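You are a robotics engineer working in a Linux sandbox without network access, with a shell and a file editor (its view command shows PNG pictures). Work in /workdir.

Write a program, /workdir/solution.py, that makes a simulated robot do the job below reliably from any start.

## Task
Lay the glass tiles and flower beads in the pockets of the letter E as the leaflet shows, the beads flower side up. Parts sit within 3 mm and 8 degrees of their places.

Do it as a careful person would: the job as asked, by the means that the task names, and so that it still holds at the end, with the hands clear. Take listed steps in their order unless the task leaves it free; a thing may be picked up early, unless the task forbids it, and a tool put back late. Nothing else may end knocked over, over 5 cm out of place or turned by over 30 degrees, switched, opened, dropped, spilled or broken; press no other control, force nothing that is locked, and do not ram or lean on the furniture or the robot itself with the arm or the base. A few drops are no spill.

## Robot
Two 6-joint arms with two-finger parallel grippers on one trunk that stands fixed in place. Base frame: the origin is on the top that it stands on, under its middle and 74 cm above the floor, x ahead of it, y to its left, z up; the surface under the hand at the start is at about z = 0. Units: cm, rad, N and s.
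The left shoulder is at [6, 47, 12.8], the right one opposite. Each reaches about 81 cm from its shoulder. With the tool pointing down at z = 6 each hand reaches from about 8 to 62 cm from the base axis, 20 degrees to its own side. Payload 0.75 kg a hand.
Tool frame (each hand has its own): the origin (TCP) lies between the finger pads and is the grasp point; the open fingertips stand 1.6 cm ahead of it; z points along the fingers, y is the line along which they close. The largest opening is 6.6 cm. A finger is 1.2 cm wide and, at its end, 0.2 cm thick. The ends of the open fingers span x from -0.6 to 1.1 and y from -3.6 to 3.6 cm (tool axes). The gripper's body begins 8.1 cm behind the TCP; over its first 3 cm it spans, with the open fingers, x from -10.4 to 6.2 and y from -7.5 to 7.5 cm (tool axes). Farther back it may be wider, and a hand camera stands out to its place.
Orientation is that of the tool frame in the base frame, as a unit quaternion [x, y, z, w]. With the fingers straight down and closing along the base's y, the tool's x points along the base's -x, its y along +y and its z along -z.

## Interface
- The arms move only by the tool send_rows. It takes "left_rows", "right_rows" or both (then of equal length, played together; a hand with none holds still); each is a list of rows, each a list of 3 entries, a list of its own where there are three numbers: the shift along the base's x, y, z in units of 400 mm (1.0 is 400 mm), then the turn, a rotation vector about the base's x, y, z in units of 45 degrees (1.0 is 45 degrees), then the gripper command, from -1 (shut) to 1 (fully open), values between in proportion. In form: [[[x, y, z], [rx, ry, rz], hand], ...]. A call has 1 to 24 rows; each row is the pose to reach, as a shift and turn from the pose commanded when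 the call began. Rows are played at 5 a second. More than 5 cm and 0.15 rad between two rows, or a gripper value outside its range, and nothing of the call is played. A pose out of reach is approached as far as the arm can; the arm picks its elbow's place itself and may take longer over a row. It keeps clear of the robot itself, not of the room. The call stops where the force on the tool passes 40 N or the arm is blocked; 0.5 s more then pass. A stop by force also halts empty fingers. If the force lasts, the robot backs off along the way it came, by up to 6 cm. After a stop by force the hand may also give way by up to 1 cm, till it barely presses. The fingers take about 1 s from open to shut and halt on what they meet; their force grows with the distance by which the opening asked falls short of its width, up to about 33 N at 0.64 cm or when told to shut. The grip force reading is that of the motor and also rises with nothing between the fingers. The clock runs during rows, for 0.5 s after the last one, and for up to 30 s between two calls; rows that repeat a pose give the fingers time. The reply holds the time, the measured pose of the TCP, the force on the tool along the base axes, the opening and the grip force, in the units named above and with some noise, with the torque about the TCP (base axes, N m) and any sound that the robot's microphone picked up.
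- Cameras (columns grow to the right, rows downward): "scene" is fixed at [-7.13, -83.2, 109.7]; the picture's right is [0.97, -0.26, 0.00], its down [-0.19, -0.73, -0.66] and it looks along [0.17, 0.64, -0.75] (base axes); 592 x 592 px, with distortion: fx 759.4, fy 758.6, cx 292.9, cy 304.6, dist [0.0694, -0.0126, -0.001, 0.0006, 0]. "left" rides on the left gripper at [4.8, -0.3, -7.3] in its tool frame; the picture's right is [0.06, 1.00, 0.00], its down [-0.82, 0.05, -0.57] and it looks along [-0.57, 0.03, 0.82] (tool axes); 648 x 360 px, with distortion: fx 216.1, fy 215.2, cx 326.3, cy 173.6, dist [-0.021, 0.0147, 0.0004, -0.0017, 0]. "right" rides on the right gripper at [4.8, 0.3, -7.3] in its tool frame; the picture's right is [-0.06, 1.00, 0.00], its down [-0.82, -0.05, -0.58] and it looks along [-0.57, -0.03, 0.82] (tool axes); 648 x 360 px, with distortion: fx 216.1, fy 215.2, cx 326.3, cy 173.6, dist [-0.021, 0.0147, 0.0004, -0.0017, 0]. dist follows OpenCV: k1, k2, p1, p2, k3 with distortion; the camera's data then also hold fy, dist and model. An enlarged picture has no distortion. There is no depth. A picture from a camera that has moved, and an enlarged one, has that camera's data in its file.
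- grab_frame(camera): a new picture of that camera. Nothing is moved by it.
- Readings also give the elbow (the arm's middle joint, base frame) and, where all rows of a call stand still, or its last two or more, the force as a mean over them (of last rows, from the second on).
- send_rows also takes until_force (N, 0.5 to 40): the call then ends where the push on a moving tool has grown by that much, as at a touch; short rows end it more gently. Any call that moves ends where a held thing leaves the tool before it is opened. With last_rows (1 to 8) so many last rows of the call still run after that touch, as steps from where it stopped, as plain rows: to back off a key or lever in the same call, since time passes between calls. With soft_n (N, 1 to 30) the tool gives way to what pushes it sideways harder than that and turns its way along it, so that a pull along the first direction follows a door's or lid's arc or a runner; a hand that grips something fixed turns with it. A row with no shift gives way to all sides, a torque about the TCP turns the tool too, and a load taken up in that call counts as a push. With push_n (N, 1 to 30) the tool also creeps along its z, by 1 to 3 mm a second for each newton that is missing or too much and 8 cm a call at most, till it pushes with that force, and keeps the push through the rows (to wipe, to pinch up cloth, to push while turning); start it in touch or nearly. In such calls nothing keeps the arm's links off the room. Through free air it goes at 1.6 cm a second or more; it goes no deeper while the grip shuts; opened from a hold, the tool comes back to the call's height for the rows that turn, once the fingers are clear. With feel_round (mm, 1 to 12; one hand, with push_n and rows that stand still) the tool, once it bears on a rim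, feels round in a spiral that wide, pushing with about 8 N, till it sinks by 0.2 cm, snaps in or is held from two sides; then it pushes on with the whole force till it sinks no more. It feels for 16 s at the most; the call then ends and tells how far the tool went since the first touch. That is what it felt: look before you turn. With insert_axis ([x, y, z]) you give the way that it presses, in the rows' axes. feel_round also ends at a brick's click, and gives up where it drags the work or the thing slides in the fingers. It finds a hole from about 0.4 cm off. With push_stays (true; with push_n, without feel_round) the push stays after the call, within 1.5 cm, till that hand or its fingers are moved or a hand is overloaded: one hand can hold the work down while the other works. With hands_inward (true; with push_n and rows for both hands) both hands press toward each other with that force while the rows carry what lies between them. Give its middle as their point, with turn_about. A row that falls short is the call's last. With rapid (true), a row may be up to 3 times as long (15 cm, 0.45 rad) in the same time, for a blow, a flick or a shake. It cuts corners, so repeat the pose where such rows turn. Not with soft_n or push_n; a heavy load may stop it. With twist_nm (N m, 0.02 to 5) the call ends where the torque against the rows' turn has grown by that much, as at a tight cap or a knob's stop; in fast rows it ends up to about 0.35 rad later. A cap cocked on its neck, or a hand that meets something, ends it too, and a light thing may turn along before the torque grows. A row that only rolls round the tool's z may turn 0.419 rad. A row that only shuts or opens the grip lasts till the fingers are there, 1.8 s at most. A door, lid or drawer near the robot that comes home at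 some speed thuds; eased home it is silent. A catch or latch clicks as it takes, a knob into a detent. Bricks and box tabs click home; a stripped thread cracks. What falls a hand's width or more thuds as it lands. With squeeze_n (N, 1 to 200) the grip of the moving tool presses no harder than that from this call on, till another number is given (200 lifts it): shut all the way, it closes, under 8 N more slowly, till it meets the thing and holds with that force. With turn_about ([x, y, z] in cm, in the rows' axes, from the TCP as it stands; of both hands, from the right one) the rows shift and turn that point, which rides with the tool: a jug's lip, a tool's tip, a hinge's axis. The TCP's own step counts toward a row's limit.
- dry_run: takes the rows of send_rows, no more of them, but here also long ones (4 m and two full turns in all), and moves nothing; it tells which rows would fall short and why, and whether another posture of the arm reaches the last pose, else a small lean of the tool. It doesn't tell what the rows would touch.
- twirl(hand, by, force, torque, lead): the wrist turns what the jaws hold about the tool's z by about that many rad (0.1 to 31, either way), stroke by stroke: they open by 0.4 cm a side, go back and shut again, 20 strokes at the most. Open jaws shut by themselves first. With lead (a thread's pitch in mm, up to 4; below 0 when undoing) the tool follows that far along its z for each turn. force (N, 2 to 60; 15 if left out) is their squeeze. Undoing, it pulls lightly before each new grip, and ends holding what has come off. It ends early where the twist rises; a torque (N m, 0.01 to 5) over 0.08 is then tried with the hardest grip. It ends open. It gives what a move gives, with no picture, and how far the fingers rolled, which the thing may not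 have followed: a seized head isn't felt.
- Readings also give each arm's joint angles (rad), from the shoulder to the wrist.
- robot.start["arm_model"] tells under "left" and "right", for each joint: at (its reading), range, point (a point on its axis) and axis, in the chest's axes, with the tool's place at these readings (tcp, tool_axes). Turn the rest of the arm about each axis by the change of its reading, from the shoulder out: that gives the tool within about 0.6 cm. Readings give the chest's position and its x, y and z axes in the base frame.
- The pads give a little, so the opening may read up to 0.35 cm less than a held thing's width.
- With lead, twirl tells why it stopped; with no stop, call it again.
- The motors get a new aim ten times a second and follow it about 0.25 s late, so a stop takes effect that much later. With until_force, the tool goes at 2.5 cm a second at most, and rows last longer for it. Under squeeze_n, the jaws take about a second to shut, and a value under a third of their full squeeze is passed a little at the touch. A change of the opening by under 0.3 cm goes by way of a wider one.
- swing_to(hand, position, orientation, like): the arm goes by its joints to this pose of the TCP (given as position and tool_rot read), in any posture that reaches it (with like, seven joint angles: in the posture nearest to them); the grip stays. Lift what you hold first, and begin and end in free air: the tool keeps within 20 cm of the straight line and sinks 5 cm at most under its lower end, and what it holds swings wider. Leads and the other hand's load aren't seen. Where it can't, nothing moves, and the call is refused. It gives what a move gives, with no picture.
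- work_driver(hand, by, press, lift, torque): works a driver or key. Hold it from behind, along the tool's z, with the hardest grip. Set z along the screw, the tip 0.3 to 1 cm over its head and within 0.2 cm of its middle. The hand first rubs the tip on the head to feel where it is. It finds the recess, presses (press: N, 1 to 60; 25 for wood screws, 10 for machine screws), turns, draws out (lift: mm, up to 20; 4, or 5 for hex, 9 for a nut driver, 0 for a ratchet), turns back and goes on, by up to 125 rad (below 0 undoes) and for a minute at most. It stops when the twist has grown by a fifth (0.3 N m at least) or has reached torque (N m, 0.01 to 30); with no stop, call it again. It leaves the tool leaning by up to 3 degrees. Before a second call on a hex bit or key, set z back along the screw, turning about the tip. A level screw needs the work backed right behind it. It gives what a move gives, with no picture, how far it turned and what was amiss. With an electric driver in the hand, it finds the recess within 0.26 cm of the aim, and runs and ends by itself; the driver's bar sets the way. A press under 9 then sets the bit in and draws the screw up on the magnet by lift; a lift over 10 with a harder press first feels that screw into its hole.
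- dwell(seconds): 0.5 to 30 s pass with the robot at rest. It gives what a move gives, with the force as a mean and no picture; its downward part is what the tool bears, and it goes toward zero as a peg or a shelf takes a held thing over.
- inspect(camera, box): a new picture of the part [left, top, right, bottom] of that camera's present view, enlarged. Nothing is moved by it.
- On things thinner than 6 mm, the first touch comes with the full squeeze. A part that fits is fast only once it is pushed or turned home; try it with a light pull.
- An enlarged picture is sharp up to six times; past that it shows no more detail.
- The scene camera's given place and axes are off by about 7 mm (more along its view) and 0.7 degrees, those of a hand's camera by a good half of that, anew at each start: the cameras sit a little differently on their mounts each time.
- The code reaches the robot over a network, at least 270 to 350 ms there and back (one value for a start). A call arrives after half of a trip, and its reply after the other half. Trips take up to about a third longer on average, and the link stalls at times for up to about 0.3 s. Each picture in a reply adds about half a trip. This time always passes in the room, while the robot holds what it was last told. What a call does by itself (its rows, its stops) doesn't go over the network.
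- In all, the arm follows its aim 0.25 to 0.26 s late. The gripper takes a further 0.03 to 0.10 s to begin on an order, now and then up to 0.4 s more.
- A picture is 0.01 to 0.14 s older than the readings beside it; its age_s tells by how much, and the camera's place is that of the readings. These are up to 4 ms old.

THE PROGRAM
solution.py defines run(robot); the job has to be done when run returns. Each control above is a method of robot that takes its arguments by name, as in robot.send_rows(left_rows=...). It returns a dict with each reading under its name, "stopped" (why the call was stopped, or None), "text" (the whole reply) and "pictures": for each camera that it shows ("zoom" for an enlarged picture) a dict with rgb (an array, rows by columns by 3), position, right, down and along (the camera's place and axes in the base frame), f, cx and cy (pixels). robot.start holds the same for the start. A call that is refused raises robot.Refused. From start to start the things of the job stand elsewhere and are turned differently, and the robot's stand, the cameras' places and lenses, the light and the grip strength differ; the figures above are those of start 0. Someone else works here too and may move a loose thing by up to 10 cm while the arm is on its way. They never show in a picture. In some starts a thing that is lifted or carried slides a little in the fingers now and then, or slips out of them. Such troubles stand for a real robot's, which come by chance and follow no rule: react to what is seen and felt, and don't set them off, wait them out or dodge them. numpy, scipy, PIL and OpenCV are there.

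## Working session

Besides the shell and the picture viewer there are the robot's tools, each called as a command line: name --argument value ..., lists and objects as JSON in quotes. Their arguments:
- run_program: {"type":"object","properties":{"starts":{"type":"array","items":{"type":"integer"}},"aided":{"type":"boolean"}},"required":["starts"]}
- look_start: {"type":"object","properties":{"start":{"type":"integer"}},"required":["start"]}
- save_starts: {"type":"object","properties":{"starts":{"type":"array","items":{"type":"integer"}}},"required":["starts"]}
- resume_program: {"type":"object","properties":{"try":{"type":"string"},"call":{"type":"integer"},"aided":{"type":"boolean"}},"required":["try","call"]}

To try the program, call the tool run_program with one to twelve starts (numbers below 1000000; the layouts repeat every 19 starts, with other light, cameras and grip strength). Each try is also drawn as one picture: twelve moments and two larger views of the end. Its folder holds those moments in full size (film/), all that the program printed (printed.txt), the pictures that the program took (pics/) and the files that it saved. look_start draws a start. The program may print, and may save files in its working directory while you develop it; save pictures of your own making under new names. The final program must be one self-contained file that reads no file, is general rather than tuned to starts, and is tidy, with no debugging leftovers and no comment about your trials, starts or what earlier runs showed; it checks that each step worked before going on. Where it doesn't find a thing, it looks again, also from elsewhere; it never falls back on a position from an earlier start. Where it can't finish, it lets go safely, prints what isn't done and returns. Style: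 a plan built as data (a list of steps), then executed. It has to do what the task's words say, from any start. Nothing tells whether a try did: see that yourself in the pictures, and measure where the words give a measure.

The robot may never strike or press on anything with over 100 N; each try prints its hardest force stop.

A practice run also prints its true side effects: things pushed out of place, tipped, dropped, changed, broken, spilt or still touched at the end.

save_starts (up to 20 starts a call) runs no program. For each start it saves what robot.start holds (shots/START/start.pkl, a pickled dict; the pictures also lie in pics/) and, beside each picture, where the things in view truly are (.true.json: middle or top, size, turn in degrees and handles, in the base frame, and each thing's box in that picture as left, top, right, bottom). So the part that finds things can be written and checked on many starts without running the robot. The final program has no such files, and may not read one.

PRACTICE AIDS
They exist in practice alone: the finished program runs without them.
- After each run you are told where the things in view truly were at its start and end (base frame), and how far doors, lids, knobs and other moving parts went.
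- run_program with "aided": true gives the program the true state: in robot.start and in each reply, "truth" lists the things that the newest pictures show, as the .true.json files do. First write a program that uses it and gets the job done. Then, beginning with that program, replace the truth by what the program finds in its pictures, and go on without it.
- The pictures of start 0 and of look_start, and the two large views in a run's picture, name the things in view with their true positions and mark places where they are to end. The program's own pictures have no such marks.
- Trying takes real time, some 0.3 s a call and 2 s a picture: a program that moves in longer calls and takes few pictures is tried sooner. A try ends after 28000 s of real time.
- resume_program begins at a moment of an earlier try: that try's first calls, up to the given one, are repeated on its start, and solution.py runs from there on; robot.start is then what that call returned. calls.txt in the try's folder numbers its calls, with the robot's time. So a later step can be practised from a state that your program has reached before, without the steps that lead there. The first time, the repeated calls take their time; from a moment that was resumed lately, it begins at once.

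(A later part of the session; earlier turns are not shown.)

```bash
cd /workdir && cat dev/p5_table.py dev/p9_dev.py
```

```text
# ------------------------------------------------------------------ what stands on the table

GRIP_HEIGHT, CRUISE = 0.62, 5.8
ROOMY, NARROW = 3.7, 2.9
LEAN_RANGE = np.radians([-33, 43])
ROBOT_BODY = [((0, 0, -9), (0, 0, 1), 4.6), ((0, 0, 5), (-12, 0, 56), 2.6),
              ((6, 47, 0), (6, 47, 13), 7.0), ((6, -47, 0), (6, -47, 13), 7.0)]


class Part:
    """A loose part. Until it is measured from close by, its turn is unknown and its colour a guess."""

    def __init__(self, colour, at):
        self.colour, self.pose, self.measured, self.failures = colour, at, False, 0
        self.tray = None       # the pose of a tray that stands beside it
        self.shunned = []      # the yaws of the holds that have failed on it
        self.seen = None       # its pose in the frame of the camera that measured it last
        self.arm = None        # the arm that holds it
        self.astray = False    # whether it has fallen, and may lie tilted or on the letter
        self.ready = False     # whether it is held so that it can go straight into its pocket

    @property
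    def shape(self):
        return shape_of(self.colour)

    @property
    def held(self):
        """Its pose in the tip frame of the hand that holds it."""
        return inv(self.arm.tip_in_camera) @ self.seen

    @property
    def lean(self):
        """The lean of the holding hand at which it is level."""
        return np.arctan2(-self.held[0, 2], -self.held[2, 2])

    def held_well(self):
        """Whether the hand stays clear of the letter when it sets the part into a pocket."""
        lowest = carry(inv(self.held), hand_points(2 * PART_HALF)[0])[:, 2].min()
        return lowest > POCKET_DEPTH - 0.2 and LEAN_RANGE[0] - 0.08 < self.lean < LEAN_RANGE[1]

    def shuns(self, hold):
        """How often the fingers have failed to close on it from about this direction."""
        return sum(abs(wrap(yaw_of(hold.tip) - yaw, np.pi)) < 0.6 for yaw in self.shunned)

    def distance(self, xy):
        return norm(self.pose[:2, 3] - xy[:2])


@lru_cache
def hand_points(opening):
    """Points on the fingers, the camera and the gripper's body in the tip frame, and the room that each wants."""
    fingers = [(x, side * (opening / 2 + y), -back) for back in (0, 0.4, 0.9, 1.5, 2.2, 3, 4.5, 7) for side in (1, -1)
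               for x in (-0.5 - 0.37 * back, 0, 0.5 + 0.2 * back) for y in (0.1 * back, 0.15 + 0.455 * back)]
    body = grid(np.linspace(-10.85, 5.75, 7), np.linspace(-7.5, 7.5, 5), [-9.65])
    camera = [(x, y, z) for x, z in ((6.3, -7.5), (7.7, -9.55)) for y in (-2.3, 0, 2.3)]
    points = np.vstack([fingers, camera, body, body[::2] - [0, 0, 4], body[::2] * [0.7, 0.7, 2.3]])
    return points, np.minimum(0.3 - 0.12 * points[:, 2], 1.5)


def grip_pose(place, yaw, lean):
    """Where the fingertips go to hold a part whose underside is at this place."""
    centre = carry(place, [0, 0, PART_HIGH / 2])
    return pointing(centre + [0, 0, GRIP_HEIGHT - PART_HIGH / 2 + 0.25 * abs(np.sin(lean))], yaw, lean)


class Table:
    """What is known of the letter, the leaflet and the parts."""

    def __init__(self):
        self.letter = self.leaflet = None
        self.loose, self.filled = [], []

    def seat(self, pocket):
        """The pose of a part that sits in a pocket."""
        return self.letter @ seat_in_letter(pocket)

    def holds(self, pocket, place):
        """Whether a part at this place sits in a pocket."""
        offset = inv(self.seat(pocket)) @ place
        return norm(offset[:3, 3]) < 0.3 and tilt_of(offset) < 0.09

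    def places(self, colour):
        """The poses of the parts of a colour that are in their pockets or have been measured on the table."""
        return ([self.seat(pocket) for pocket in self.filled if COLOURS[pocket] == colour]
                + [part.pose for part in self.loose if part.colour == colour and part.measured])

    def from_letter(self, spot):
        return norm(np.maximum(np.abs(carry(inv(self.letter), spot))[:2] - OUTLINE.max(0)[:2], 0))

    def room(self, spot):
        """The distance from a point on the table to the nearest part or to the letter."""
        return min([self.from_letter(spot) + PART_HALF] + [part.distance(spot) for part in self.loose])

    def covered(self, pic, letter=True):
        """The pixels in which no loose part is looked for."""
        camera = inv(pic.pose)
        bodies = [carry(camera @ self.leaflet, LEAFLET + np.sign(LEAFLET - [5, 0, 0]) * [0.7, 1.2, 1.2])]
        bodies += [carry(camera, 1.1 * radius * circle(12) + centre)
                   for a, b, radius in ROBOT_BODY for centre in np.linspace(a, b, 24) if centre[2] > -1]
        if letter:
            bodies += [carry(camera @ self.letter, bar + 0.3 * np.sign(bar - bar.mean(0))) for bar in LETTER_BARS]
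            bodies += [carry(camera @ self.seat(pocket), 1.2 * TILE.corners) for pocket in self.filled]
        return pic.mask(bodies + pic.fingers, 3)

    def obstacles(self, but=None, letter=True):
        """A function that tells how badly a hand lacks room: 0 not at all, 1 when it touches something."""
        boxes = [(self.letter @ shift(*bar.mean(0)), np.ptp(bar, axis=0) / 2) for bar in LETTER_BARS if letter]
        boxes += [(self.seat(pocket), (PART_HALF, PART_HALF, PART_HIGH)) for pocket in self.filled]
        boxes += [(part.pose, (PART_HALF, PART_HALF, PART_HIGH) if part.measured else (1.3, 1.3, 1.4))
                  for part in self.loose if part is not but]
        boxes.append((np.eye(4), (200, 200, 0)))
        if but and but.tray is not None:
            boxes.append((but.tray, (TRAY_HALF, TRAY_HALF, TRAY_HIGH + but.pose[2, 3])))
        frames, halves = np.array([inv(T) for T, _ in boxes]), np.array([half for _, half in boxes])
        slope = np.array([-LEAFLET_HIGH, LEAFLET_RUN]) / np.hypot(LEAFLET_HIGH, LEAFLET_RUN)
        leaflet = inv(self.leaflet)

        def lack(tip, opening):
            points, wanted = hand_points(opening)
            points = carry(tip, points)
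            beyond = np.abs(points @ frames[:, :3, :3].transpose(0, 2, 1) + frames[:, None, :3, 3]) - halves[:, None]
            gaps = [(norm(np.maximum(beyond, 0), axis=-1) + np.minimum(beyond.max(-1), 0)).min(0)]
            x, y, z = carry(leaflet, points).T
            gaps.append(np.max([slope @ [x, z], np.abs(y) - LEAFLET_HALF, x - LEAFLET_DEEP, z - LEAFLET_HIGH], 0) - 0.5)
            for a, b, radius in ROBOT_BODY:
                axis = np.subtract(b, a)
                foot = a + np.clip((points - a) @ axis / (axis @ axis), 0, 1)[:, None] * axis
                gaps.append(np.maximum(norm(points - foot, axis=1) - radius, -0.15))
            gap = np.min(gaps, 0)
            return max(0, np.max(1 - gap / np.where(gap > 0, wanted, 0.3)))
        return lack


# ------------------------------------------------------------------ choosing poses and routes

LEANS = {np.radians(degrees): cost for degrees, cost in
         ((0, 0), (12, 0.6), (-12, 0.7), (22, 1.5), (-22, 1.6), (32, 3.0), (-32, 3.0))}
RELAY_COST, NO_WAY = 6.0, 1000.0
Hold = namedtuple('Hold', 'cost arm tip lean opening')


def pose_cost(arm, tip, opening, lack):
    strain = max(arm.strain(tip), arm.strain(shift(z=max(CRUISE - tip[2, 3], 0)) @ tip))
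    if np.isinf(strain):
        return np.inf
    tight = lack(tip, opening)
    return strain + 4 * tight ** 2 if tight < 1.7 else np.inf


def rated(arm, tip, lean, lack):
    """A hold with its cost, and with the opening that leaves the fingers enough room."""
    cost, opening = pose_cost(arm, tip, ROOMY, lack), ROOMY
    if cost > 1.2 and np.isfinite(arm.strain(tip)):
        cost, opening = min((cost, opening), (pose_cost(arm, tip, NARROW, lack) + 0.6, NARROW))
    return Hold(cost + LEANS.get(lean, 0) / 2, arm, tip, lean, opening)


def easiest(options):
    return sorted((hold for hold in options if np.isfinite(hold.cost)), key=lambda hold: hold.cost)


def turns(period):
    return np.arange(0, 2 * np.pi - 0.01, period)


def holds(arms, place, period, lack):
    """Every way to have the fingers round a part at this place, the easiest first."""
    return easiest(rated(arm, grip_pose(place, yaw_of(place) + turn, lean), lean, lack)
                   for arm, lean, turn in product(arms, LEANS, turns(period)))


def puts(part, place, lack, tilt=0.0):
    """Every way to have a held part on a place, level or tilted, the easiest first."""
    resting = pose(rot_y(tilt), (0, 0, -carry(pose(rot_y(tilt)), part.shape.corners)[:, 2].min()))
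    return easiest(rated(part.arm, place @ flat(0, 0, 0, turn) @ resting @ inv(part.held), None, lack)
                   for turn in turns(part.shape.period))


def pairs(picks, drops):
    """The picks and drops that suit each other, with their cost, the easiest first."""
    return sorted(((pick.cost + drop.cost, pick, drop) for pick, drop in product(picks, drops)
                   if pick.arm is drop.arm and pick.lean == drop.lean), key=lambda pair: pair[0])


def effort(picks, drops):
    """The cost of the best way from a place to a pocket, with or without a stop on the table."""
    if not picks or not drops:
        return NO_WAY
    return min([picks[0].cost + drops[0].cost + RELAY_COST] + [cost for cost, _, _ in pairs(picks, drops)[:1]])


def routes(arm, goal, lack):
    """Chains of poses to a goal: up, round the shoulder and down. The roomiest comes first."""
    start, end = arm.polar(arm.tip()), arm.polar(goal)
    near = norm((arm.tip() - goal)[:2, 3]) < 12
    found = []
    for lift, (inner, outer) in product((0, 7, 15), ((0, 99), (22, 99), (22, 40), (26, 26))):
        raised = [np.r_[p[:2], max(p[2], CRUISE + lift), p[3:]] for p in (start, end)]
        drawn = [np.r_[np.clip(p[0], inner, outer), p[1:]] for p in raised]
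        corners, chain, aloft = [start, raised[0], drawn[0], drawn[1], raised[1], end], [], []
        for leg, (a, b) in enumerate(zip(corners, corners[1:])):
            d = b - a
            size = max(norm([d[0], d[1] * max(a[0], b[0]), d[2]]) / 4.4, np.hypot(d[1] + d[3], d[4]) / 0.14)
            if size > 0.05:
                poses = [arm.from_polar(*a + d * s) for s in np.linspace(0, 1, int(size) + 2)[1:]]
                chain += poses + poses[-1:]
                aloft += poses if 0 < leg < 4 else []
        if all(np.isfinite(arm.strain(tip)) for tip in aloft):
            tight = max([lack(shift(z=-0.7) @ tip, max(arm.opening, 2.2)) for tip in aloft[:-1]], default=0)
            found.append((5 * tight + 0.02 * len(chain), chain[:-1] or [goal]))
            if tight == 0 and (near or len(found) > 3):
                break
    return [chain for cost, chain in sorted(found, key=lambda route: route[0]) if cost < 10]


def viewpoints(arm, target, height, turn, lack):
    """Poses from which the hand's camera sees a point, the easiest first."""
    x, y = (target - arm.shoulder)[:2]
    found = []
    for lean, more, lift in product(np.radians([0, 15, -15, 30, -30]), (0, 0.5, -0.5, 1.2, -1.2, 2, -2), (0, 5)):
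        hand = pointing([0, 0, height + lift], np.arctan2(y, x) + turn + more, lean)
        camera, sight = (hand @ inv(arm.tip_in_camera))[:3, 3], hand[:3, :3] @ [-0.2, 0, 1]
        tip = shift(*(target - camera - sight * (target[2] - camera[2]) / sight[2])) @ hand
        cost = pose_cost(arm, tip, WIDEST, lack) + 2 * abs(lean) + abs(more) + 0.15 * lift
        found.append((cost + 0.3 * max(0, 20 - arm.polar(tip)[0]), tip))
    return [view for view in sorted(found, key=lambda view: view[0]) if np.isfinite(view[0])]


import pickle, time, traceback
DEV = dict(clock=0.0, pics=[], job=None, t0=time.process_time())
np.set_printoptions(precision=2, suppress=True, linewidth=200)


def log(*args):
    text = ' '.join('%.2f' % a if isinstance(a, float) else str(a) for a in args)
    with open('log.txt', 'a') as f:
        f.write('%6.1f p%d %s\n' % (DEV['clock'], len(DEV['pics']) - 1, text))


def keep(pic, arm=None, reply={}):
    t = DEV['job'].table
    e = dict(f=pic.f, centre=pic.centre, pose=pic.pose.copy(), letter=t.letter, leaflet=t.leaflet, filled=list(t.filled),
             loose=[(p.colour, p.pose, p.measured) for p in t.loose], clock=DEV['clock'])
    if arm:
        e.update(side=arm.side, tool=pic.tool, tip=pic.pose @ arm.tip_in_camera, tic=arm.tip_in_camera, width=arm.width, errors=arm.errors,
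                 seen=DEV['job'].load.seen if DEV['job'].load else None, truth=reply.get('truth'))
        if len(DEV['pics']) == 3: log('reply keys', list(reply))
    DEV['pics'].append(e)
    if len(DEV['pics']) % 10 == 0:
        dump()


def dump():
    pickle.dump(DEV['pics'], open('log.pkl', 'wb'))


def deg(T):
    return untwist(T) * [10, 10, 10, 57.3, 57.3, 57.3]


real_run = run


def run(robot):
    try:
        real_run(robot)
    except Exception:
        log(traceback.format_exc())
        print(traceback.format_exc()[-900:])
    log('cpu', time.process_time() - DEV['t0'])
    dump()
```

```bash
cd /workdir && sed -n 1,330p dev/p6_job.py
```

```text
# ------------------------------------------------------------------ the job

LEAFLET_STEPS = [('green', [(0, 0), (0, 2), (3, 2), (6, 0), (6, 2)]),
                 ('yellow', [(0, 1), (2, 0), (4, 0), (6, 1)]),
                 ('blue', [(3, 0), (3, 3)]), ('red', [(0, 3), (6, 3)]),
                 ('white', [(1, 0), (3, 1), (5, 0)])]
COLOURS = {pocket: colour for colour, pockets in LEAFLET_STEPS for pocket in pockets}
REST = np.array([25, 0, 24, 0, 0])


class Job:
    def __init__(self, robot):
        self.robot, self.table = robot, Table()
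        self.arms = [Arm(robot, 'left'), Arm(robot, 'right')]
        self.scenes, self.scene_error = [], np.eye(4)
        self.empty_spots = []     # where a hand looked for a part in vain
        self.last_place = None    # where a part was that has been moved
        self.lost = None          # the colour of a part that has fallen or sits badly, and about where it is
        self.load = None          # the part that is held
        DEV['job'] = self  # DEV

    # moving

    def travel(self, arm, tip):
        """Move to a pose by a free route, if there is one."""
        for chain in routes(arm, tip, self.table.obstacles())[:3]:
            if arm.can_follow(chain):
                arm.follow(chain)
                log('   went', arm.side, arm.polar(tip), len(chain), (tip - arm.tip())[:3, 3] * 10)  # DEV
                return True
        log('   no route', arm.side, arm.polar(tip))  # DEV
        return False

    def park(self, arm):
        rest = arm.from_polar(*REST)
        if norm((arm.tip() - rest)[:3, 3]) > 4 and not self.travel(arm, rest):
            raise Trouble('the arm has no way back')

    def go(self, arm, tip):
        self.park(self.arms[arm is self.arms[0]])
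        return self.travel(arm, tip)

    def view(self, arms, target, height, turn=0.0, box=WIDE_BOX):
        """Take a picture of a point from above, with whichever of these hands does it best."""
        lack = self.table.obstacles()
        options = [(cost, arm, tip) for arm in arms for cost, tip in viewpoints(arm, target, height, turn, lack)]
        for _, arm, tip in sorted(options, key=lambda option: option[0])[:8]:
            arm.opening = SHUT if arm.holding() else WIDEST
            if self.go(arm, tip):
                return arm.look(box)
        raise Trouble('no hand can look there')

    def scene(self):
        high, wide = self.robot.start['pictures']['scene']['rgb'].shape[:2]
        pic = Picture(self.robot.inspect(camera='scene', box=[0, 0, wide, high])['pictures']['zoom'])
        pic.pose = self.scene_error @ pic.pose
        keep(pic)  # DEV
        return pic

    # finding the letter and the leaflet

    def find_letter(self, pic, least):
        """Search a whole picture for the letter."""
        hidden = self.hand_mask(pic)
        fits = [fit_letter(pic, inv(pic.pose) @ guess, 1.0, hidden, self.table.filled) for guess in letter_guesses(pic, hidden)]
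        fit = max(fits, key=lambda fit: fit.found * fit.share)
        log('find letter', fit.found, fit.share, deg(pic.grounded(fit.pose, LETTER_TOP)))  # DEV
        if fit.share < least or fit.found < 80:
            return False
        self.table.letter = pic.grounded(fit.pose, LETTER_TOP)
        return True

    def hand_mask(self, pic):
        """The pixels that the fingers and what they hold cover."""
        held = [carry(self.load.seen, 1.05 * self.load.shape.corners)] if self.load and pic.fingers else []
        return pic.mask(pic.fingers + held, 3)

    def track_letter(self, pic, doubt):
        """The letter's pose in a hand's picture, or None if it is not where it was."""
        guess, hidden = inv(pic.pose) @ self.table.letter, self.hand_mask(pic)
        fit = fit_letter(pic, guess, doubt, hidden, self.table.filled)
        if fit.share < 0.8 and doubt < 1.5:
            fit = fit_letter(pic, guess, 1.5, hidden, self.table.filled)
        log('  letter', fit.found, fit.share, deg(inv(self.table.letter) @ pic.pose @ fit.pose))  # DEV
        if fit.share < 0.65 or fit.found < 25 or apart(pic.pose @ fit.pose, self.table.letter) > max(1.8, doubt - 2.2):
            return None
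        self.table.letter = pic.grounded(fit.pose, LETTER_TOP)
        return fit.pose

    def sight_letter(self, pic, arm, doubt):
        """The letter's pose in a hand's picture. If it is gone, it is looked for from high up and with the scene camera."""
        seen = self.track_letter(pic, doubt)
        if seen is not None:
            return seen
        for turn in (0, 1.0, -1.0):
            if self.find_letter(self.view([arm], self.table.letter[:3, 3], 20, turn), 0.7):
                raise Trouble('the letter had been moved')
            self.park(arm)
            if self.find_letter(self.scene(), 0.5):
                raise Trouble('the letter had been moved')
        raise Trouble('the letter is not to be seen')

    def overviews(self):
        """Pictures of the whole table: the scene camera's, then the hands' from high up."""
        yield self.scenes[-1]
        for arm in self.arms:
            for lean in (0, 0.4):
                arm.sweep([38, 0.9 * arm.sign, 30, 0, lean])
                yield arm.look(WIDE_BOX)
            arm.sweep(REST)

    def get_bearings(self):
        """Draw the arms back, and find the letter and the leaflet behind it."""
        self.scenes.append(self.scene())
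        for arm in self.arms:
            arm.sweep(REST)
        self.scenes.append(self.scene())
        table = self.table
        for pic in self.overviews():
            if table.letter is None:
                self.find_letter(pic, 0.5)
            if table.letter is not None and table.leaflet is None:
                fit = fit_leaflet(pic, inv(pic.pose) @ shift(*table.letter[:2, 3] + [18, 0]), 20, self.hand_mask(pic))
                log('leaflet', fit.found, fit.share, deg(level(pic.pose @ fit.pose, 0)))  # DEV
                if fit.found > 50 and fit.share > 0.4:
                    table.leaflet = level(pic.pose @ fit.pose, 0)
            if table.leaflet is not None:
                return
        raise Trouble('the letter or the leaflet is not to be seen')

    def calibrate(self, arm):
        """Learn from three views of the letter where the fingertips and the camera truly are."""
        views, fingers, usual = [], [], arm.tool_in_camera @ TIP
        for height, turn in ((11, 0), (9, -0.8), (7, 0.8)):
            pic = self.view([arm], self.table.letter[:3, 3], height, turn * arm.sign)
            fit = fit_fingers(pic, usual, arm.width)
            if fit.share > 0.7:
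                fingers.append(untwist(inv(usual) @ fit.pose))
            log('  fingers', fit.share, deg(inv(usual) @ fit.pose))  # DEV
            views.append((pic.tool, self.sight_letter(pic, arm, 6)))
        if not fingers:
            raise Trouble('the fingertips are not to be seen')
        arm.tip_in_camera = usual @ twist(np.median(fingers, 0))
        arm.views = views
        letter = fit_errors([arm], self.table.letter)
        if letter is None:
            raise Trouble('the views of the letter do not agree')
        self.table.letter = arm.letter = letter

    def match_hands(self):
        """Make the two arms agree on where the letter is. One that saw it before it was moved looks again."""
        for arm in self.arms:
            self.sight_letter(self.view([arm], self.table.letter[:3, 3], 9), arm, 6)
            log('  again', deg(inv(arm.letter) @ self.table.letter))  # DEV
            if apart(self.table.letter, arm.letter) > 0.5 or abs(yaw_of(inv(arm.letter) @ self.table.letter)) > 0.03:
                self.calibrate(arm)
        letter = fit_errors(self.arms, self.table.letter)
        self.table.letter = self.table.letter if letter is None else letter
        log('  letter at', deg(self.table.letter))  # DEV

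    # finding the parts

    def take_stock(self):
        """Set the scene camera right by the letter, and list the parts that it shows."""
        for arm in self.arms:
            self.park(arm)
        table, pic = self.table, self.scene()
        fit = fit_letter(pic, inv(pic.pose) @ table.letter, 3.0, self.hand_mask(pic))
        seen = pic.grounded(fit.pose, LETTER_TOP)
        log('scene letter', fit.found, fit.share, deg(inv(table.letter) @ seen))  # DEV
        if fit.share > 0.6 and apart(table.letter, seen) < 3.5:
            self.scene_error = shift(*(table.letter - seen)[:2, 3])
            table.leaflet = self.scene_error @ table.leaflet
        self.scenes[1:] = [pic]
        for pic in self.scenes[::-1]:
            pic.pose = self.scene_error @ pic.pose
            self.note_parts(pic)
        log('stock', self.scene_error[:2, 3], len(self.table.loose))  # DEV

    def note_parts(self, pic):
        """Bring the list of loose parts up to date with a picture."""
        table = self.table
        view = Overview(pic, 0.9, 0.25, table.covered(pic) | self.hand_mask(pic))
        spots = [(xy, colour) for xy, colour in view.spots() if min(norm(xy - arm.shoulder[:2]) for arm in self.arms) < 72]
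        for xy, colour in spots:
            part = min(table.loose, key=lambda part: part.distance(xy), default=None)
            if part is None or part.distance(xy) > 2.4:
                doubtful = colour == 'white' or not pic.fingers
                if not doubtful or all(norm(xy - empty) > 2.4 for empty in self.empty_spots):
                    table.loose.append(Part(colour, shift(*xy)))
                    log('  new part', colour, xy)  # DEV
            elif pic.fingers and not part.measured and view.shows(xy, 1.2):
                part.pose = shift(*xy)
                part.colour = part.colour if colour == 'white' else colour
        for part in table.loose[:]:
            unseen = all(part.distance(xy) > 2.4 for xy, _ in spots)
            if pic.fingers and not part.measured and unseen and view.shows(part.pose[:2, 3], 3.0):
                self.strike_off(part)

    def strike_off(self, part):
        log('  gone', part.colour, part.pose[:2, 3])  # DEV
        self.table.loose.remove(part)
        self.empty_spots.append(part.pose[:2, 3])

    def listed(self, colour):
        return [part for part in self.table.loose if part.colour == colour]

    def search(self, colour):
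        """Look over the table until a loose part of this colour turns up."""
        targets = [(self.last_place, 16, turn) for turn in (0, 1.5, -1.5) if self.last_place is not None]
        targets += [(target, 22, 0) for target in grid([27, 48, 5], [14, 40, -14, -40], [0])]
        targets += [(part.pose[:3, 3], 10, 0) for part in self.table.loose if not part.measured]
        self.last_place = None
        for number, (target, height, turn) in enumerate(targets):
            log('NOTE search', colour, target)  # DEV
            try:
                self.note_parts(self.view(self.arms, target, height, turn))
            except Trouble:
                self.recover()
            if number % 4 == 0 and not self.listed(colour):
                self.note_parts(self.scene())
            if self.listed(colour):
                return
        self.empty_spots, self.lost = [], (colour, self.table.letter[:3, 3])
        raise Trouble(f'no {colour} part is to be seen')

    def measure(self, pic, part, doubt):
        """Fit a loose part in a hand's picture; if it is not there, strike it off."""
        hidden, guess = pic.mask(pic.fingers, 2), inv(pic.pose) @ part.pose
        if part.measured:
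            spans, shapes = (doubt, doubt, doubt / 2, 0.12), [part.shape]
        else:
            spans, shapes, guess = (1.0, 1.0, 0, np.pi / 4), [TILE, BEAD], guess @ shift(z=0.2)
        fits = [(fit_part(pic, guess, shape, spans, (0.5, 0.5, 0.3, 0.015, 0.015, 0.1), hidden), shape) for shape in shapes]
        fit, shape = max(fits, key=lambda pair: pair[0].score)
        colour = part_colour(pic, fit.pose, shape, hidden)
        log('  part', part.colour, colour, np.array([(f.share, f.score) for f, _ in fits]).ravel(), deg(inv(part.pose) @ pic.pose @ fit.pose), 'at', (pic.pose @ fit.pose)[:3, 3], abs(petals(pic, fit.pose)))  # DEV
        if fit.share < 0.45 or not colour or shape is not shape_of(colour):
            self.strike_off(part)
            self.last_place = part.pose[:3, 3]
            self.lost = (part.colour, self.last_place) if part.astray else None
            raise Trouble('the part is not where it was')
        turn = np.angle(petals(pic, fit.pose)) / 8 if shape.round and not part.astray else 0
        part.seen = fit.pose @ flat(0, 0, 0, turn)
        part.pose = pic.pose @ part.seen if part.astray else level(pic.pose @ part.seen)
        expected, part.colour, part.measured = part.colour, colour, True
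        if colour != expected:
            raise Trouble('the part has another colour than it seemed to')

    def find_lost(self):
        """Look for the part that has fallen or sits badly. It may lie anyhow, and on the letter too."""
        (colour, near), table, self.lost = self.lost, self.table, None
        for height, turn in ((10, 0), (20, 1.5)):
            pic = self.view(self.arms, near * [1, 1, 0] + [0, 0, 2.4], height, turn)
            if apart(shift(*near), table.letter) < 20:
                self.track_letter(pic, 1.0)
            known = [carry(inv(pic.pose) @ place, 1.05 * TILE.corners) for place in table.places(colour)]
            view = Overview(pic, 2.4, 0.2, table.covered(pic, letter=False) | pic.mask(known))
            for middle in view.patches(colour, near):
                part = self.examine(colour, middle)
                if part:
                    return part
        self.last_place = near * [1, 1, 0]

    def examine(self, colour, middle):
        """Fit a part of any attitude in two close pictures."""
        shape, pics = shape_of(colour), [self.view(self.arms, middle, 6.5, turn, AHEAD_BOX) for turn in (0.8, -0.8)]
        masks, found = [pic.mask(pic.fingers, 2) for pic in pics], []
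        for first, second in ((0, 1), (1, 0)):
            for fit in fit_anyhow(pics[first], inv(pics[first].pose) @ shift(*middle), shape, masks[first]):
                place = pics[first].pose @ fit.pose
                other = fit_edges(pics[second], inv(pics[second].pose) @ place, shape.edges,
                                  (0.15, 0.15, 0.15, 0.02, 0.02, 0.02), (8, 5, 3, 2), 0.02, hidden=masks[second])
                if part_colour(pics[first], fit.pose, shape, masks[first]) == colour:
                    found.append(((fit.score + other.score) / 2, place))
        score, place = max(found, key=lambda pair: pair[0], default=(0, np.eye(4)))
        log('NOTE examine', colour, middle, score, carry(place, [0, 0, 0.6]), np.degrees([tilt_of(place), yaw_of(place)]))  # DEV
        if score < 0.5 or any(norm((place - other)[:3, 3]) < 0.8 for other in self.table.places(colour)):
            return None
        part = Part(colour, place)
        part.measured = part.astray = True
        self.table.loose = [other for other in self.table.loose if other.measured or other.distance(place[:2, 3]) > 2] + [part]
        return part

    # choosing

    def picks(self, part):
        period = part.shape.period if part.measured else np.pi / 4
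        return holds(self.arms, part.pose, period, self.table.obstacles(but=part))

    def drops(self, pocket):
        return holds(self.arms, self.table.seat(pocket), shape_of(COLOURS[pocket]).period, self.table.obstacles(letter=False))

    def choose(self, pocket):
        """The loose part for this pocket that leaves the best ones for the other pockets of its colour."""
        colour = COLOURS[pocket]
        if not self.listed(colour):
            self.search(colour)
        parts = self.listed(colour)
        pockets = [pocket] + [p for p in COLOURS if COLOURS[p] == colour and p != pocket and p not in self.table.filled]
        picks, drops = [self.picks(part) for part in parts], [self.drops(p) for p in pockets]
        costs = np.array([[effort(pick, drop) + 3 * part.failures for part, pick in zip(parts, picks)] for drop in drops])
        log('choose', pocket, colour, costs.round(1).tolist())  # DEV
        costs[0] -= 2 * NO_WAY
        return parts[linear_sum_assignment(costs)[1][0]]

    def ways(self, part, pocket):
        """The holds on a part, the best first, each with whether it serves the pocket too."""
        picks, drops = self.picks(part), self.drops(pocket)
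        direct = [(cost, pick, True) for cost, pick, _ in pairs(picks, drops)]
        relayed = [(pick.cost + RELAY_COST + (drops[0].cost if drops else 0), pick, False) for pick in picks]
        ways = {}
        for _, pick, serves in sorted(direct + relayed, key=lambda way: way[0] + 4 * part.shuns(way[1])):
            ways.setdefault(id(pick), (pick, serves))
        return list(ways.values())

    # handling

    def fetch(self, pocket):
        """Choose a part for a pocket, look at it closely and pick it up."""
        if self.lost:
            self.find_lost()
        part = next((part for part in self.table.loose if part.astray), None) or self.choose(pocket)
        if part.astray and part.colour == COLOURS[pocket] and self.table.holds(pocket, part.pose):
            self.table.loose.remove(part)
            return self.table.filled.append(pocket)
        part.failures += 1
        if not part.astray and not self.look_over(part, pocket):
            return
        for hold, serves in self.ways(part, pocket)[:8]:
```

```bash
cd /workdir && sed -n 331,760p dev/p6_job.py
```

```text
            hold.arm.opening = hold.opening
            if self.go(hold.arm, shift(z=2.4) @ hold.tip):
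                part.shunned.append(yaw_of(hold.tip))
                self.reach_round(part, hold)
                return self.lift(part, hold.arm, serves and not part.astray)
        part.astray = False
        raise Trouble('the part is out of reach')

    def look_over(self, part, pocket):
        """Measure a part and what stands round it from close by. Tells whether it is there and suits the pocket."""
        table, ways, part.measured = self.table, self.ways(part, pocket), False
        if part.failures > 4:
            self.strike_off(part)
            return False
        pic = self.view([ways[0][0].arm] if ways else self.arms, part.pose[:3, 3] + [0, 0, 0.6], 8)
        if table.from_letter(part.pose[:3, 3]) < 4:
            self.track_letter(pic, 1.0)
        self.note_parts(pic)
        if part not in table.loose:
            self.last_place = part.pose[:3, 3]
            return False
        self.measure(pic, part, 1.0)
        part.tray = Overview(pic, TRAY_HIGH, 0.12, table.covered(pic)).tray_beside(part.pose[:2, 3])
        if part.tray is not None: log('  tray', (inv(part.tray) @ part.pose)[:2, 3] - TRAY_HALF)  # DEV
        return part.colour == COLOURS[pocket]

    def reach_round(self, part, hold):
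        """Lower the fingers round a part, looking as they go down. If they rest on something, they are narrowed."""
        arm = hold.arm
        log('pick', arm.side, part.colour, part.pose[:3, 3], arm.polar(hold.tip), hold.cost, hold.opening)  # DEV
        part.pose = turned_like(part.pose, yaw_of(hold.tip), part.shape.period)
        self.measure(arm.look(CLOSE_BOX), part, 0.9)
        tip = grip_pose(part.pose, yaw_of(part.pose), hold.lean)
        arm.step(shift(z=1.1) @ tip, turn=True)
        for opening, leeway in ((hold.opening, 0.13), (NARROW - 0.1, 0.32)):
            arm.opening = opening
            arm.settle(shift(z=1.0) @ tip, (opening - 2.2) / 5, 0.4, 3)
            if (arm.tip() - tip)[2, 3] > 1.45:
                raise Trouble('something is in the way of the fingers')
            for _ in range(2):
                arm.settle(tip, 0.2, 0.09, 2)
                self.measure(arm.look(CLOSE_BOX), part, 0.3)
                tip = grip_pose(part.pose, yaw_of(part.pose), hold.lean)
                miss = (arm.tip() - tip)[:3, 3]
                log('  grip miss', miss * 10)  # DEV
                if norm(miss[:2]) < 0.3 and -0.13 < miss[2] < leeway:
                    return
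            log('NOTE second descent')  # DEV
        raise Trouble('the fingers do not get round the part')

    def lift(self, part, arm, ready):
        """Shut the fingers, which squares the part to them, and lift it."""
        arm.grip(SHUT)
        if arm.width > 2 * PART_HALF + 0.05:
            arm.grip(ROOMY)
            raise Trouble('the fingers have caught more than the part')
        self.table.loose.remove(part)
        self.load, part.arm, part.ready, part.failures = part, arm, ready, 0
        x, _, z = carry(part.held, [0, 0, PART_HIGH / 2])
        part.seen = arm.tip_in_camera @ pose(rot_y(np.pi + part.lean), (x, 0, z)) @ shift(z=-PART_HIGH / 2)
        log('  shut', arm.width, deg(pose(rot_y(np.pi)) @ part.held))  # DEV
        arm.step(shift(z=2.5) @ arm.tip())
        self.check_load()

    def check_load(self):
        """Make sure that the part is still held, and see how it sits in the fingers."""
        part = self.load
        if not part.arm.holding():
            raise Trouble('the part is not in the fingers')
        pic = part.arm.look(CLOSE_BOX)
        fit = fit_held(pic, part.seen, part.shape, pic.mask(pic.fingers, 1))
        log('  held', part.arm.width, fit.share, fit.score, deg(inv(part.seen) @ fit.pose))  # DEV
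        if fit.share > 0.55:
            part.seen = fit.pose
        elif not part.arm.still_holding():
            raise Trouble('the part has slipped out')
        if fit.share <= 0.55 or not part.held_well():
            part.ready = False
            log('NOTE poor hold')  # DEV
        log('  grip height', deg(pose(rot_y(np.pi)) @ part.held))  # DEV

    def carrying_look(self):
        """A wide picture from the carrying hand. If the part has slid in the fingers, it is measured afresh."""
        part, arm = self.load, self.load.arm
        pic = arm.look(WIDE_BOX)
        fit = fit_edges(pic, part.seen, part.shape.sunk.details, (0.2, 0.1, 0.005, 0.005, 0.005, 0.03), (3, 2, 2), 0.02,
                        hidden=pic.mask(pic.fingers, 1))
        log('  still', arm.width, fit.share, fit.score, deg(inv(part.seen) @ fit.pose))  # DEV
        if not arm.holding() or fit.share < 0.65 or norm((fit.pose - part.seen)[:3, 3]) > 0.05:
            self.check_load()
        return pic

    def bringing(self, place, height, turn=True):
        """The tip pose that brings the held part to a height over a place."""
        held = self.load.held
        axes = place if turn else self.load.arm.tip() @ held
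        return pose(axes[:3, :3], place[:3, 3] + [0, 0, height]) @ inv(held)

    def sight_pocket(self, pocket, doubt):
        """The pose of a pocket's seat as the carrying hand sees it, and the held part's pose in that seat's frame."""
        part, arm = self.load, self.load.arm
        pic = self.carrying_look()
        letter = self.sight_letter(pic, arm, doubt)
        seat = turned_like(pic.pose @ letter @ seat_in_letter(pocket), yaw_of(pic.pose @ part.seen), part.shape.period)
        miss = untwist(inv(seat) @ pic.pose @ part.seen)
        log('  MISS', miss * [10, 10, 10, 57.3, 57.3, 57.3], arm.reading[arm.side + '_ft_force'])  # DEV
        return seat, miss

    def insert(self, pocket):
        """Carry the held part over its pocket, line it up by sight, set it in and let go."""
        part, arm, lack = self.load, self.load.arm, self.table.obstacles(letter=False)
        options = puts(part, self.table.seat(pocket), lack)[:4]
        put = next((put for put in options if self.go(arm, shift(z=2.2) @ put.tip)), None)
        lean, lowered = part.lean, 0
        if put: log('drop', pocket, arm.polar(put.tip), put.cost, put.opening)  # DEV
        for attempt in range(16 if put else 0):
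            seat, miss = self.sight_pocket(pocket, 0.5 if attempt else 4)
            off, height, askew = np.abs(miss[:2]).max(), miss[2], norm(miss[3:])
            if not part.ready:
                return
            if lowered and height + PART_HALF * norm(miss[3:5]) < 0.32 and off < 0.17:
                if height > 0.1:
                    arm.step(self.bringing(seat, -0.03, turn=False), touching=True)
                self.release(put.opening)
                self.table.filled.append(pocket)
                return self.confirm(pocket, arm.look(WIDE_BOX))
            if abs(part.lean - lean) > 0.1:
                raise Trouble('the part has swung in the fingers')
            aligned = off < (0.105 if attempt < 8 else 0.14) and askew < 0.05 and height < 1.1
            lowered = lowered + 1 if aligned and lowered < 2 else 0
            if lowered:
                arm.step(self.bringing(seat, 0.22 - 0.12 * lowered, turn=False), touching=True)
            elif askew > 0.05 or off > 0.45 or height > 2:
                arm.step(self.bringing(seat, 1.45), turn=True)
            else:
                arm.step(self.bringing(seat, 0.75, turn=False))
        part.ready = False
        raise Trouble('the part does not go into its pocket')

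    def release(self, opening):
        arm, self.load = self.load.arm, None
        arm.grip(opening)
        arm.step(shift(z=2.4) @ arm.tip())

    def set_down(self, pocket=None):
        """Lay the held part on a free piece of the table, from where it goes well into its pocket."""
        part, arm, table = self.load, self.load.arm, self.table
        lack, ground = table.obstacles(), Overview(self.scenes[-1], 0, 0.25, table.covered(self.scenes[-1]))
        drops, options = self.drops(pocket) if pocket else [], []
        tilt = part.lean - np.clip(part.lean, *LEAN_RANGE)
        spots = [spot for spot in grid(np.arange(10, 45, 3.0), np.arange(-36, 37, 3.0), [0])
                 if lack(pointing(spot + [0, 0, GRIP_HEIGHT], 0), WIDEST) < 0.1 and table.room(spot) > 5.5]
        middle = np.mean([arm.shoulder] + [drop.arm.shoulder for drop in drops[:1]], 0) * [0, 0.45, 0] + [18, 0, 0]
        for spot in sorted(spots, key=lambda spot: norm(spot - middle)):
            place = flat(*spot, yaw_of(table.letter))
            for put in puts(part, place, lack, tilt)[:1] if len(options) < 24 and ground.plain(spot[:2]) else []:
                onward = effort(holds(self.arms, place, part.shape.period, lack), drops) if drops else 0
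                options.append((put.cost + onward, spot, put))
        for cost, spot, put in sorted(options, key=lambda option: option[0])[:8]:
            log('set down', spot, cost, arm.polar(put.tip), tilt)  # DEV
            place = put.tip @ part.held
            above = [shift(z=6) @ put.tip @ shift(x=back) for back in (3, 0)]
            if not any(np.isfinite(arm.strain(tip)) and self.go(arm, tip) for tip in above):
                continue
            self.note_parts(self.carrying_look())
            if table.room(spot) > 4.5 and self.go(arm, self.bringing(place, 1.5)):
                arm.step(self.bringing(place, 0.7), turn=True)
                for height in (0, -0.2):
                    arm.step(self.bringing(place, height, turn=False), touching=True)
                laid = Part(part.colour, level(arm.tip() @ part.held, 0))
                log('  put', (arm.tip() @ part.held)[:3, 3])  # DEV
                table.loose.append(laid)
                return self.release(ROOMY)
        raise Trouble('there is no room to lay the part down')

    # checking

    def seated(self, pic, pockets):
        """Those of these pockets in which a picture shows the right part, lying flat and with any flower up."""
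        letter, hidden, good = self.track_letter(pic, 0.5), pic.mask(pic.fingers, 2), []
        for pocket in pockets if letter is not None else []:
            seat, shape = letter @ seat_in_letter(pocket), shape_of(COLOURS[pocket])
            uv = pic.pixels(carry(seat, shape.corners))
            if not pic.inside(uv).all() or np.mean(sample(hidden, uv)) > 0.3:
                continue
            fit = fit_part(pic, seat, shape.sunk, (0.3, 0.3, 0, 0.12), (0.3, 0.3, 0.002, 0.002, 0.002, 0.1), hidden)
            log('SEATED?', pocket, part_colour(pic, fit.pose, shape, hidden), fit.share, fit.score, deg(inv(seat) @ fit.pose), abs(petals(pic, fit.pose)), np.degrees(np.angle(petals(pic, fit.pose))) / 8)  # DEV
            if (fit.share > 0.6 and np.abs(untwist(inv(seat) @ fit.pose) / [0.17, 0.17, 1, 1, 1, 0.12]).max() < 1
                    and part_colour(pic, fit.pose, shape, hidden) == COLOURS[pocket]
                    and (not shape.round or abs(petals(pic, fit.pose)) > PLAIN_FLOWER)):
                good.append(pocket)
        return good

    def confirm(self, pocket, pic):
        """Check a filled pocket, from other sides if need be. If the part sits badly, the pocket counts as empty again."""
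        for turn in (0.8, -0.8, None):
            if self.seated(pic, [pocket]):
                return
            log('NOTE unconfirmed', pocket)  # DEV
            if turn:
                pic = self.view(self.arms, carry(self.table.seat(pocket), [0, 0, PART_HIGH]), 6, turn)
        self.table.filled.remove(pocket)
        self.lost = COLOURS[pocket], self.table.seat(pocket)[:3, 3]
        raise Trouble('the part does not sit in its pocket')

    # the steps

    def fill(self, pocket):
        """Get the right part into a pocket, by way of the table if one hand cannot do it alone."""
        for _ in range(10):
            if pocket in self.table.filled:
                return
            if not self.load:
                self.fetch(pocket)
            elif self.load.ready and self.load.colour == COLOURS[pocket]:
                self.insert(pocket)
            else:
                self.set_down(pocket)
        raise Trouble('the pocket is still empty')

    def check_letter(self):
        """Look over all the pockets once more, and put right what is not as the leaflet shows."""
        table, good = self.table, []
        for row in (0, 3, 6):
            pic = self.view(self.arms, carry(table.letter, pocket_at((row, 1.5))), 7)
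            good += self.seated(pic, [pocket for pocket in table.filled if pocket not in good])
        for pocket in COLOURS:
            if pocket in table.filled and pocket not in good:
                self.confirm(pocket, self.view(self.arms, carry(table.seat(pocket), [0, 0, PART_HIGH]), 6))
            self.fill(pocket)

    def empty_hands(self):
        if self.load:
            self.set_down()

    def recover(self):
        """After a trouble: note a lost part, and lift the hands clear."""
        if self.load and not self.load.arm.still_holding():
            self.lost, self.load = (self.load.colour, self.load.arm.tip()[:3, 3]), None
        for arm in self.arms:
            if arm.tip()[2, 3] < CRUISE - 0.5:
                try:
                    arm.step(shift(z=CRUISE - arm.tip()[2, 3]) @ arm.tip())
                except (Trouble, self.robot.Refused):
                    continue


# ------------------------------------------------------------------ the plan

Step = namedtuple('Step', 'name action args vital')


def make_plan(job):
    """The steps in their order. Without a vital one, the rest cannot be tried."""
    return ([Step('find the letter and the leaflet', job.get_bearings, (), True)]
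            + [Step(f'calibrate the {arm.side} hand', job.calibrate, (arm,), True) for arm in job.arms]
            + [Step('match the two hands', job.match_hands, (), True),
               Step('list the parts', job.take_stock, (), True)]
            + [Step(f'lay a {colour} part in pocket {pocket}', job.fill, (pocket,), False) for pocket, colour in COLOURS.items()]
            + [Step('check all the pockets', job.check_letter, (), False),
               Step('empty the hands', job.empty_hands, (), False)]
            + [Step(f'draw the {arm.side} hand back', job.park, (arm,), False) for arm in job.arms])


def carry_out(job, step):
    """Take a step, afresh after each trouble. Gives the last trouble if it does not succeed."""
    for _ in range(6):
        try:
            return step.action(*step.args)
        except Exception as trouble:
            log('TROUBLE', trouble, '' if isinstance(trouble, Trouble) else 'Traceback ' + traceback.format_exc())  # DEV
            last = trouble
            job.recover()
    return last


def run(robot):
    job = Job(robot)
    for step in make_plan(job):
        log('=====', step.name)  # DEV
        trouble = carry_out(job, step)
        if trouble:
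            print(f'Could not {step.name}: {trouble}.')
            if step.vital:
                break
    for pocket, colour in COLOURS.items():
        if pocket not in job.table.filled:
            print(f'Not done: the {colour} part for row {pocket[0] + 1}, column {pocket[1] + 1} is not in its pocket.')
```

```bash
cd /workdir && ls runs | tail -20 && cat dev/inject.py && cat rep.py && cat dev/show.py && cat dev/t_seat2.py
```

```text
009_start1
009_start4
010_start1
010_start4
011_start0
011_start1
011_start12
011_start3
011_start4
011_start7
012_start0
012_start12
012_start4
013_start4
014_start0
014_start12
014_start2
014_start6
015_start2
015_start4
# practice only: let parts fall or hang on the rim
rng = np.random.default_rng(int(abs(time.time() * 1000)) % 2 ** 31)
INJ = dict(done=set(), mode=None)
_insert, _send, _sight = Job.insert, Arm.send, Job.sight_pocket
def let_fall(arm):
    for g in (2 * 3.0 / 6.6 - 1, -1):
        arm.reading = arm.robot.send_rows(**{arm.side + '_rows': [[[0, 0, 0], [0, 0, 0], g]] * 2})
    arm.width = arm.reading[arm.side + '_grip_width']
    log('NOTE INJECT', INJ['mode'], arm.tip()[:3, 3], arm.width); INJ['mode'] = None
def insert(self, pocket):
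    if pocket not in INJ['done']:
        INJ['done'].add(pocket); INJ['mode'] = rng.choice(MODES)
    return _insert(self, pocket)
def send(self, aims, touching=False):
    if INJ['mode'] == 'transit' and len(aims) > 4:
        _send(self, aims[:rng.integers(2, len(aims))], touching); let_fall(self); raise Trouble('injected slip')
    return _send(self, aims, touching)
def sight(self, pocket, doubt):
    seat, miss = _sight(self, pocket, doubt); arm = self.load.arm if self.load else None
    if INJ['mode'] == 'over':
        a = rng.uniform(0, 6.3); arm.step(self.bringing(seat @ shift(*rng.uniform(0, 1.5) * rot_z(a)[:2, 0]), 2.0)); let_fall(arm); raise Trouble('injected slip')
    if INJ['mode'] == 'rim' and miss[2] < 1.1:
        a = rng.uniform(0, 6.3); arm.step(self.bringing(seat @ shift(*rng.uniform(0.2, 0.45) * rot_z(a)[:2, 0]), 0.6, turn=False))
        log('NOTE INJECT rim'); INJ['mode'] = None
        self.release(2.9); self.table.filled.append(pocket); self.confirm(pocket, arm.look(WIDE_BOX)); raise Trouble('injection passed the check')
    return seat, miss
MODES = ['transit', 'over', 'rim', 'rim']
Job.insert, Arm.send, Job.sight_pocket = insert, send, sight
import sys,glob,re,numpy as np
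for d in sorted(glob.glob(f'/workdir/runs/{sys.argv[1]}*')):
    L=open(d+'/log.txt').read().splitlines(); print('##',d.split('/')[-1],'seated',sum('SEATED' in l for l in L),'miss',sum('MISS' in l for l in L),'held',sum(' held ' in l for l in L),L[-1][:40]); step=''
    for l in L:
        if '=====' in l: step=l.split('=====')[1].replace(' lay a ','').replace(' part in pocket','')
        if re.search(r'TROUBLE|SHORT|no route|set down|Traceback|NOTE'+(sys.argv[2] if len(sys.argv)>2 else ''),l): print('  ',step,'|',' '.join(l.split())[:150])
# usage: show.py RUN cols scale idx...   (overlay of the program's knowledge when the picture was taken)
import os
os.environ['PARTS']='p0_head p1_geom p2_vision p3_models p3b_parts p4_arm p5_table'
exec(open('/workdir/dev/lib.py').read())
def log(*a): pass
def runpics(run):
    d=glob.glob(f'/workdir/runs/{run}')[0]
    L=pickle.load(open(d+'/log.pkl','rb')); F=sorted(glob.glob(d+'/pics/*zoom.png'),key=lambda f:int(os.path.basename(f).split('_')[0]))
    return L,F
def getpic(L,F,k):
    e=dict(L[k]); e['rgb']=cv2.imread(F[k])[...,::-1]; pic=topic(e); pic.width=e.get('width'); return e,pic
if __name__=='__main__':
    L,F=runpics(sys.argv[1]); ims=[]
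    for k in sys.argv[4:]:
        raw=k.endswith('r'); k=int(k.rstrip('r'))
        e,pic=getpic(L,F,k); im=pic.rgb[...,::-1].copy()
        if not raw:
            if e['letter'] is not None:
                T=inv(pic.pose)@e['letter']; draw(pic,T,letter_edges(T,e['filled']),im)
            for c,P,m in e['loose']:
                T=inv(pic.pose)@P; draw(pic,T,shape_of(c).outline(T),im,(0,255,255) if m else (255,255,0),8)
        cv2.putText(im,'%d t%.0f'%(k,e['clock']),(3,16),0,0.6,(0,0,255),2); ims.append(im)
    mont(ims,'/workdir/pics/v.png',int(sys.argv[2]),float(sys.argv[3]))
exec(open('/workdir/dev/t_seat.py').read().split("def test(")[0])
DEV={}
def test(pic,seat,shape,hidden):
    f=fit_seated(pic,seat,shape,hidden)
    off=np.abs(untwist(inv(seat)@f.pose)) if f else np.zeros(6)
    return (*DEV['seat'],f is not None,max(off[:2]),off[5],f.share if f else 0, abs(petals(pic,f.pose)) if f else 0)
if __name__=='__main__':
    C=sum([cases(r) for r in sys.argv[1:]],[])
    with Pool() as P: R=np.array(P.map(one,C,8))
    pickle.dump((C,R),open('/tmp/seat.pkl','wb'))
    bad=np.array([c[3] for c in C]); col=np.array([COLOURS[c[2]] for c in C])
    for c in sorted(set(col)):
        for b in (False,True):
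            r=R[(bad==b)&(col==c)]
            if len(r): print(c,b,len(r),'passed',int(r[:,3].sum()),'lead',np.quantile(r[:,1],[0,.05,.25,.5,.75,.95,1]),'s0',np.quantile(r[:,0],[0,.05,.5,.95,1]),'tilt',np.quantile(r[:,2],[0,.05,.5,.95,1]).round(),'off',r[:,4].max().round(2))
    for c,r in zip(C,R):
        if c[3] and r[1]>-0.02: print(c,r)
    import collections
    D=collections.defaultdict(list)
    for c,r in zip(C,R):
        if not c[3]: D[c[0],c[2]].append((c[1],round(float(r[0]),2),round(float(r[1]),2)))
    for k,v in D.items():
        if min(x[2] for x in v)<=0.02: print(k,v[:7])
```

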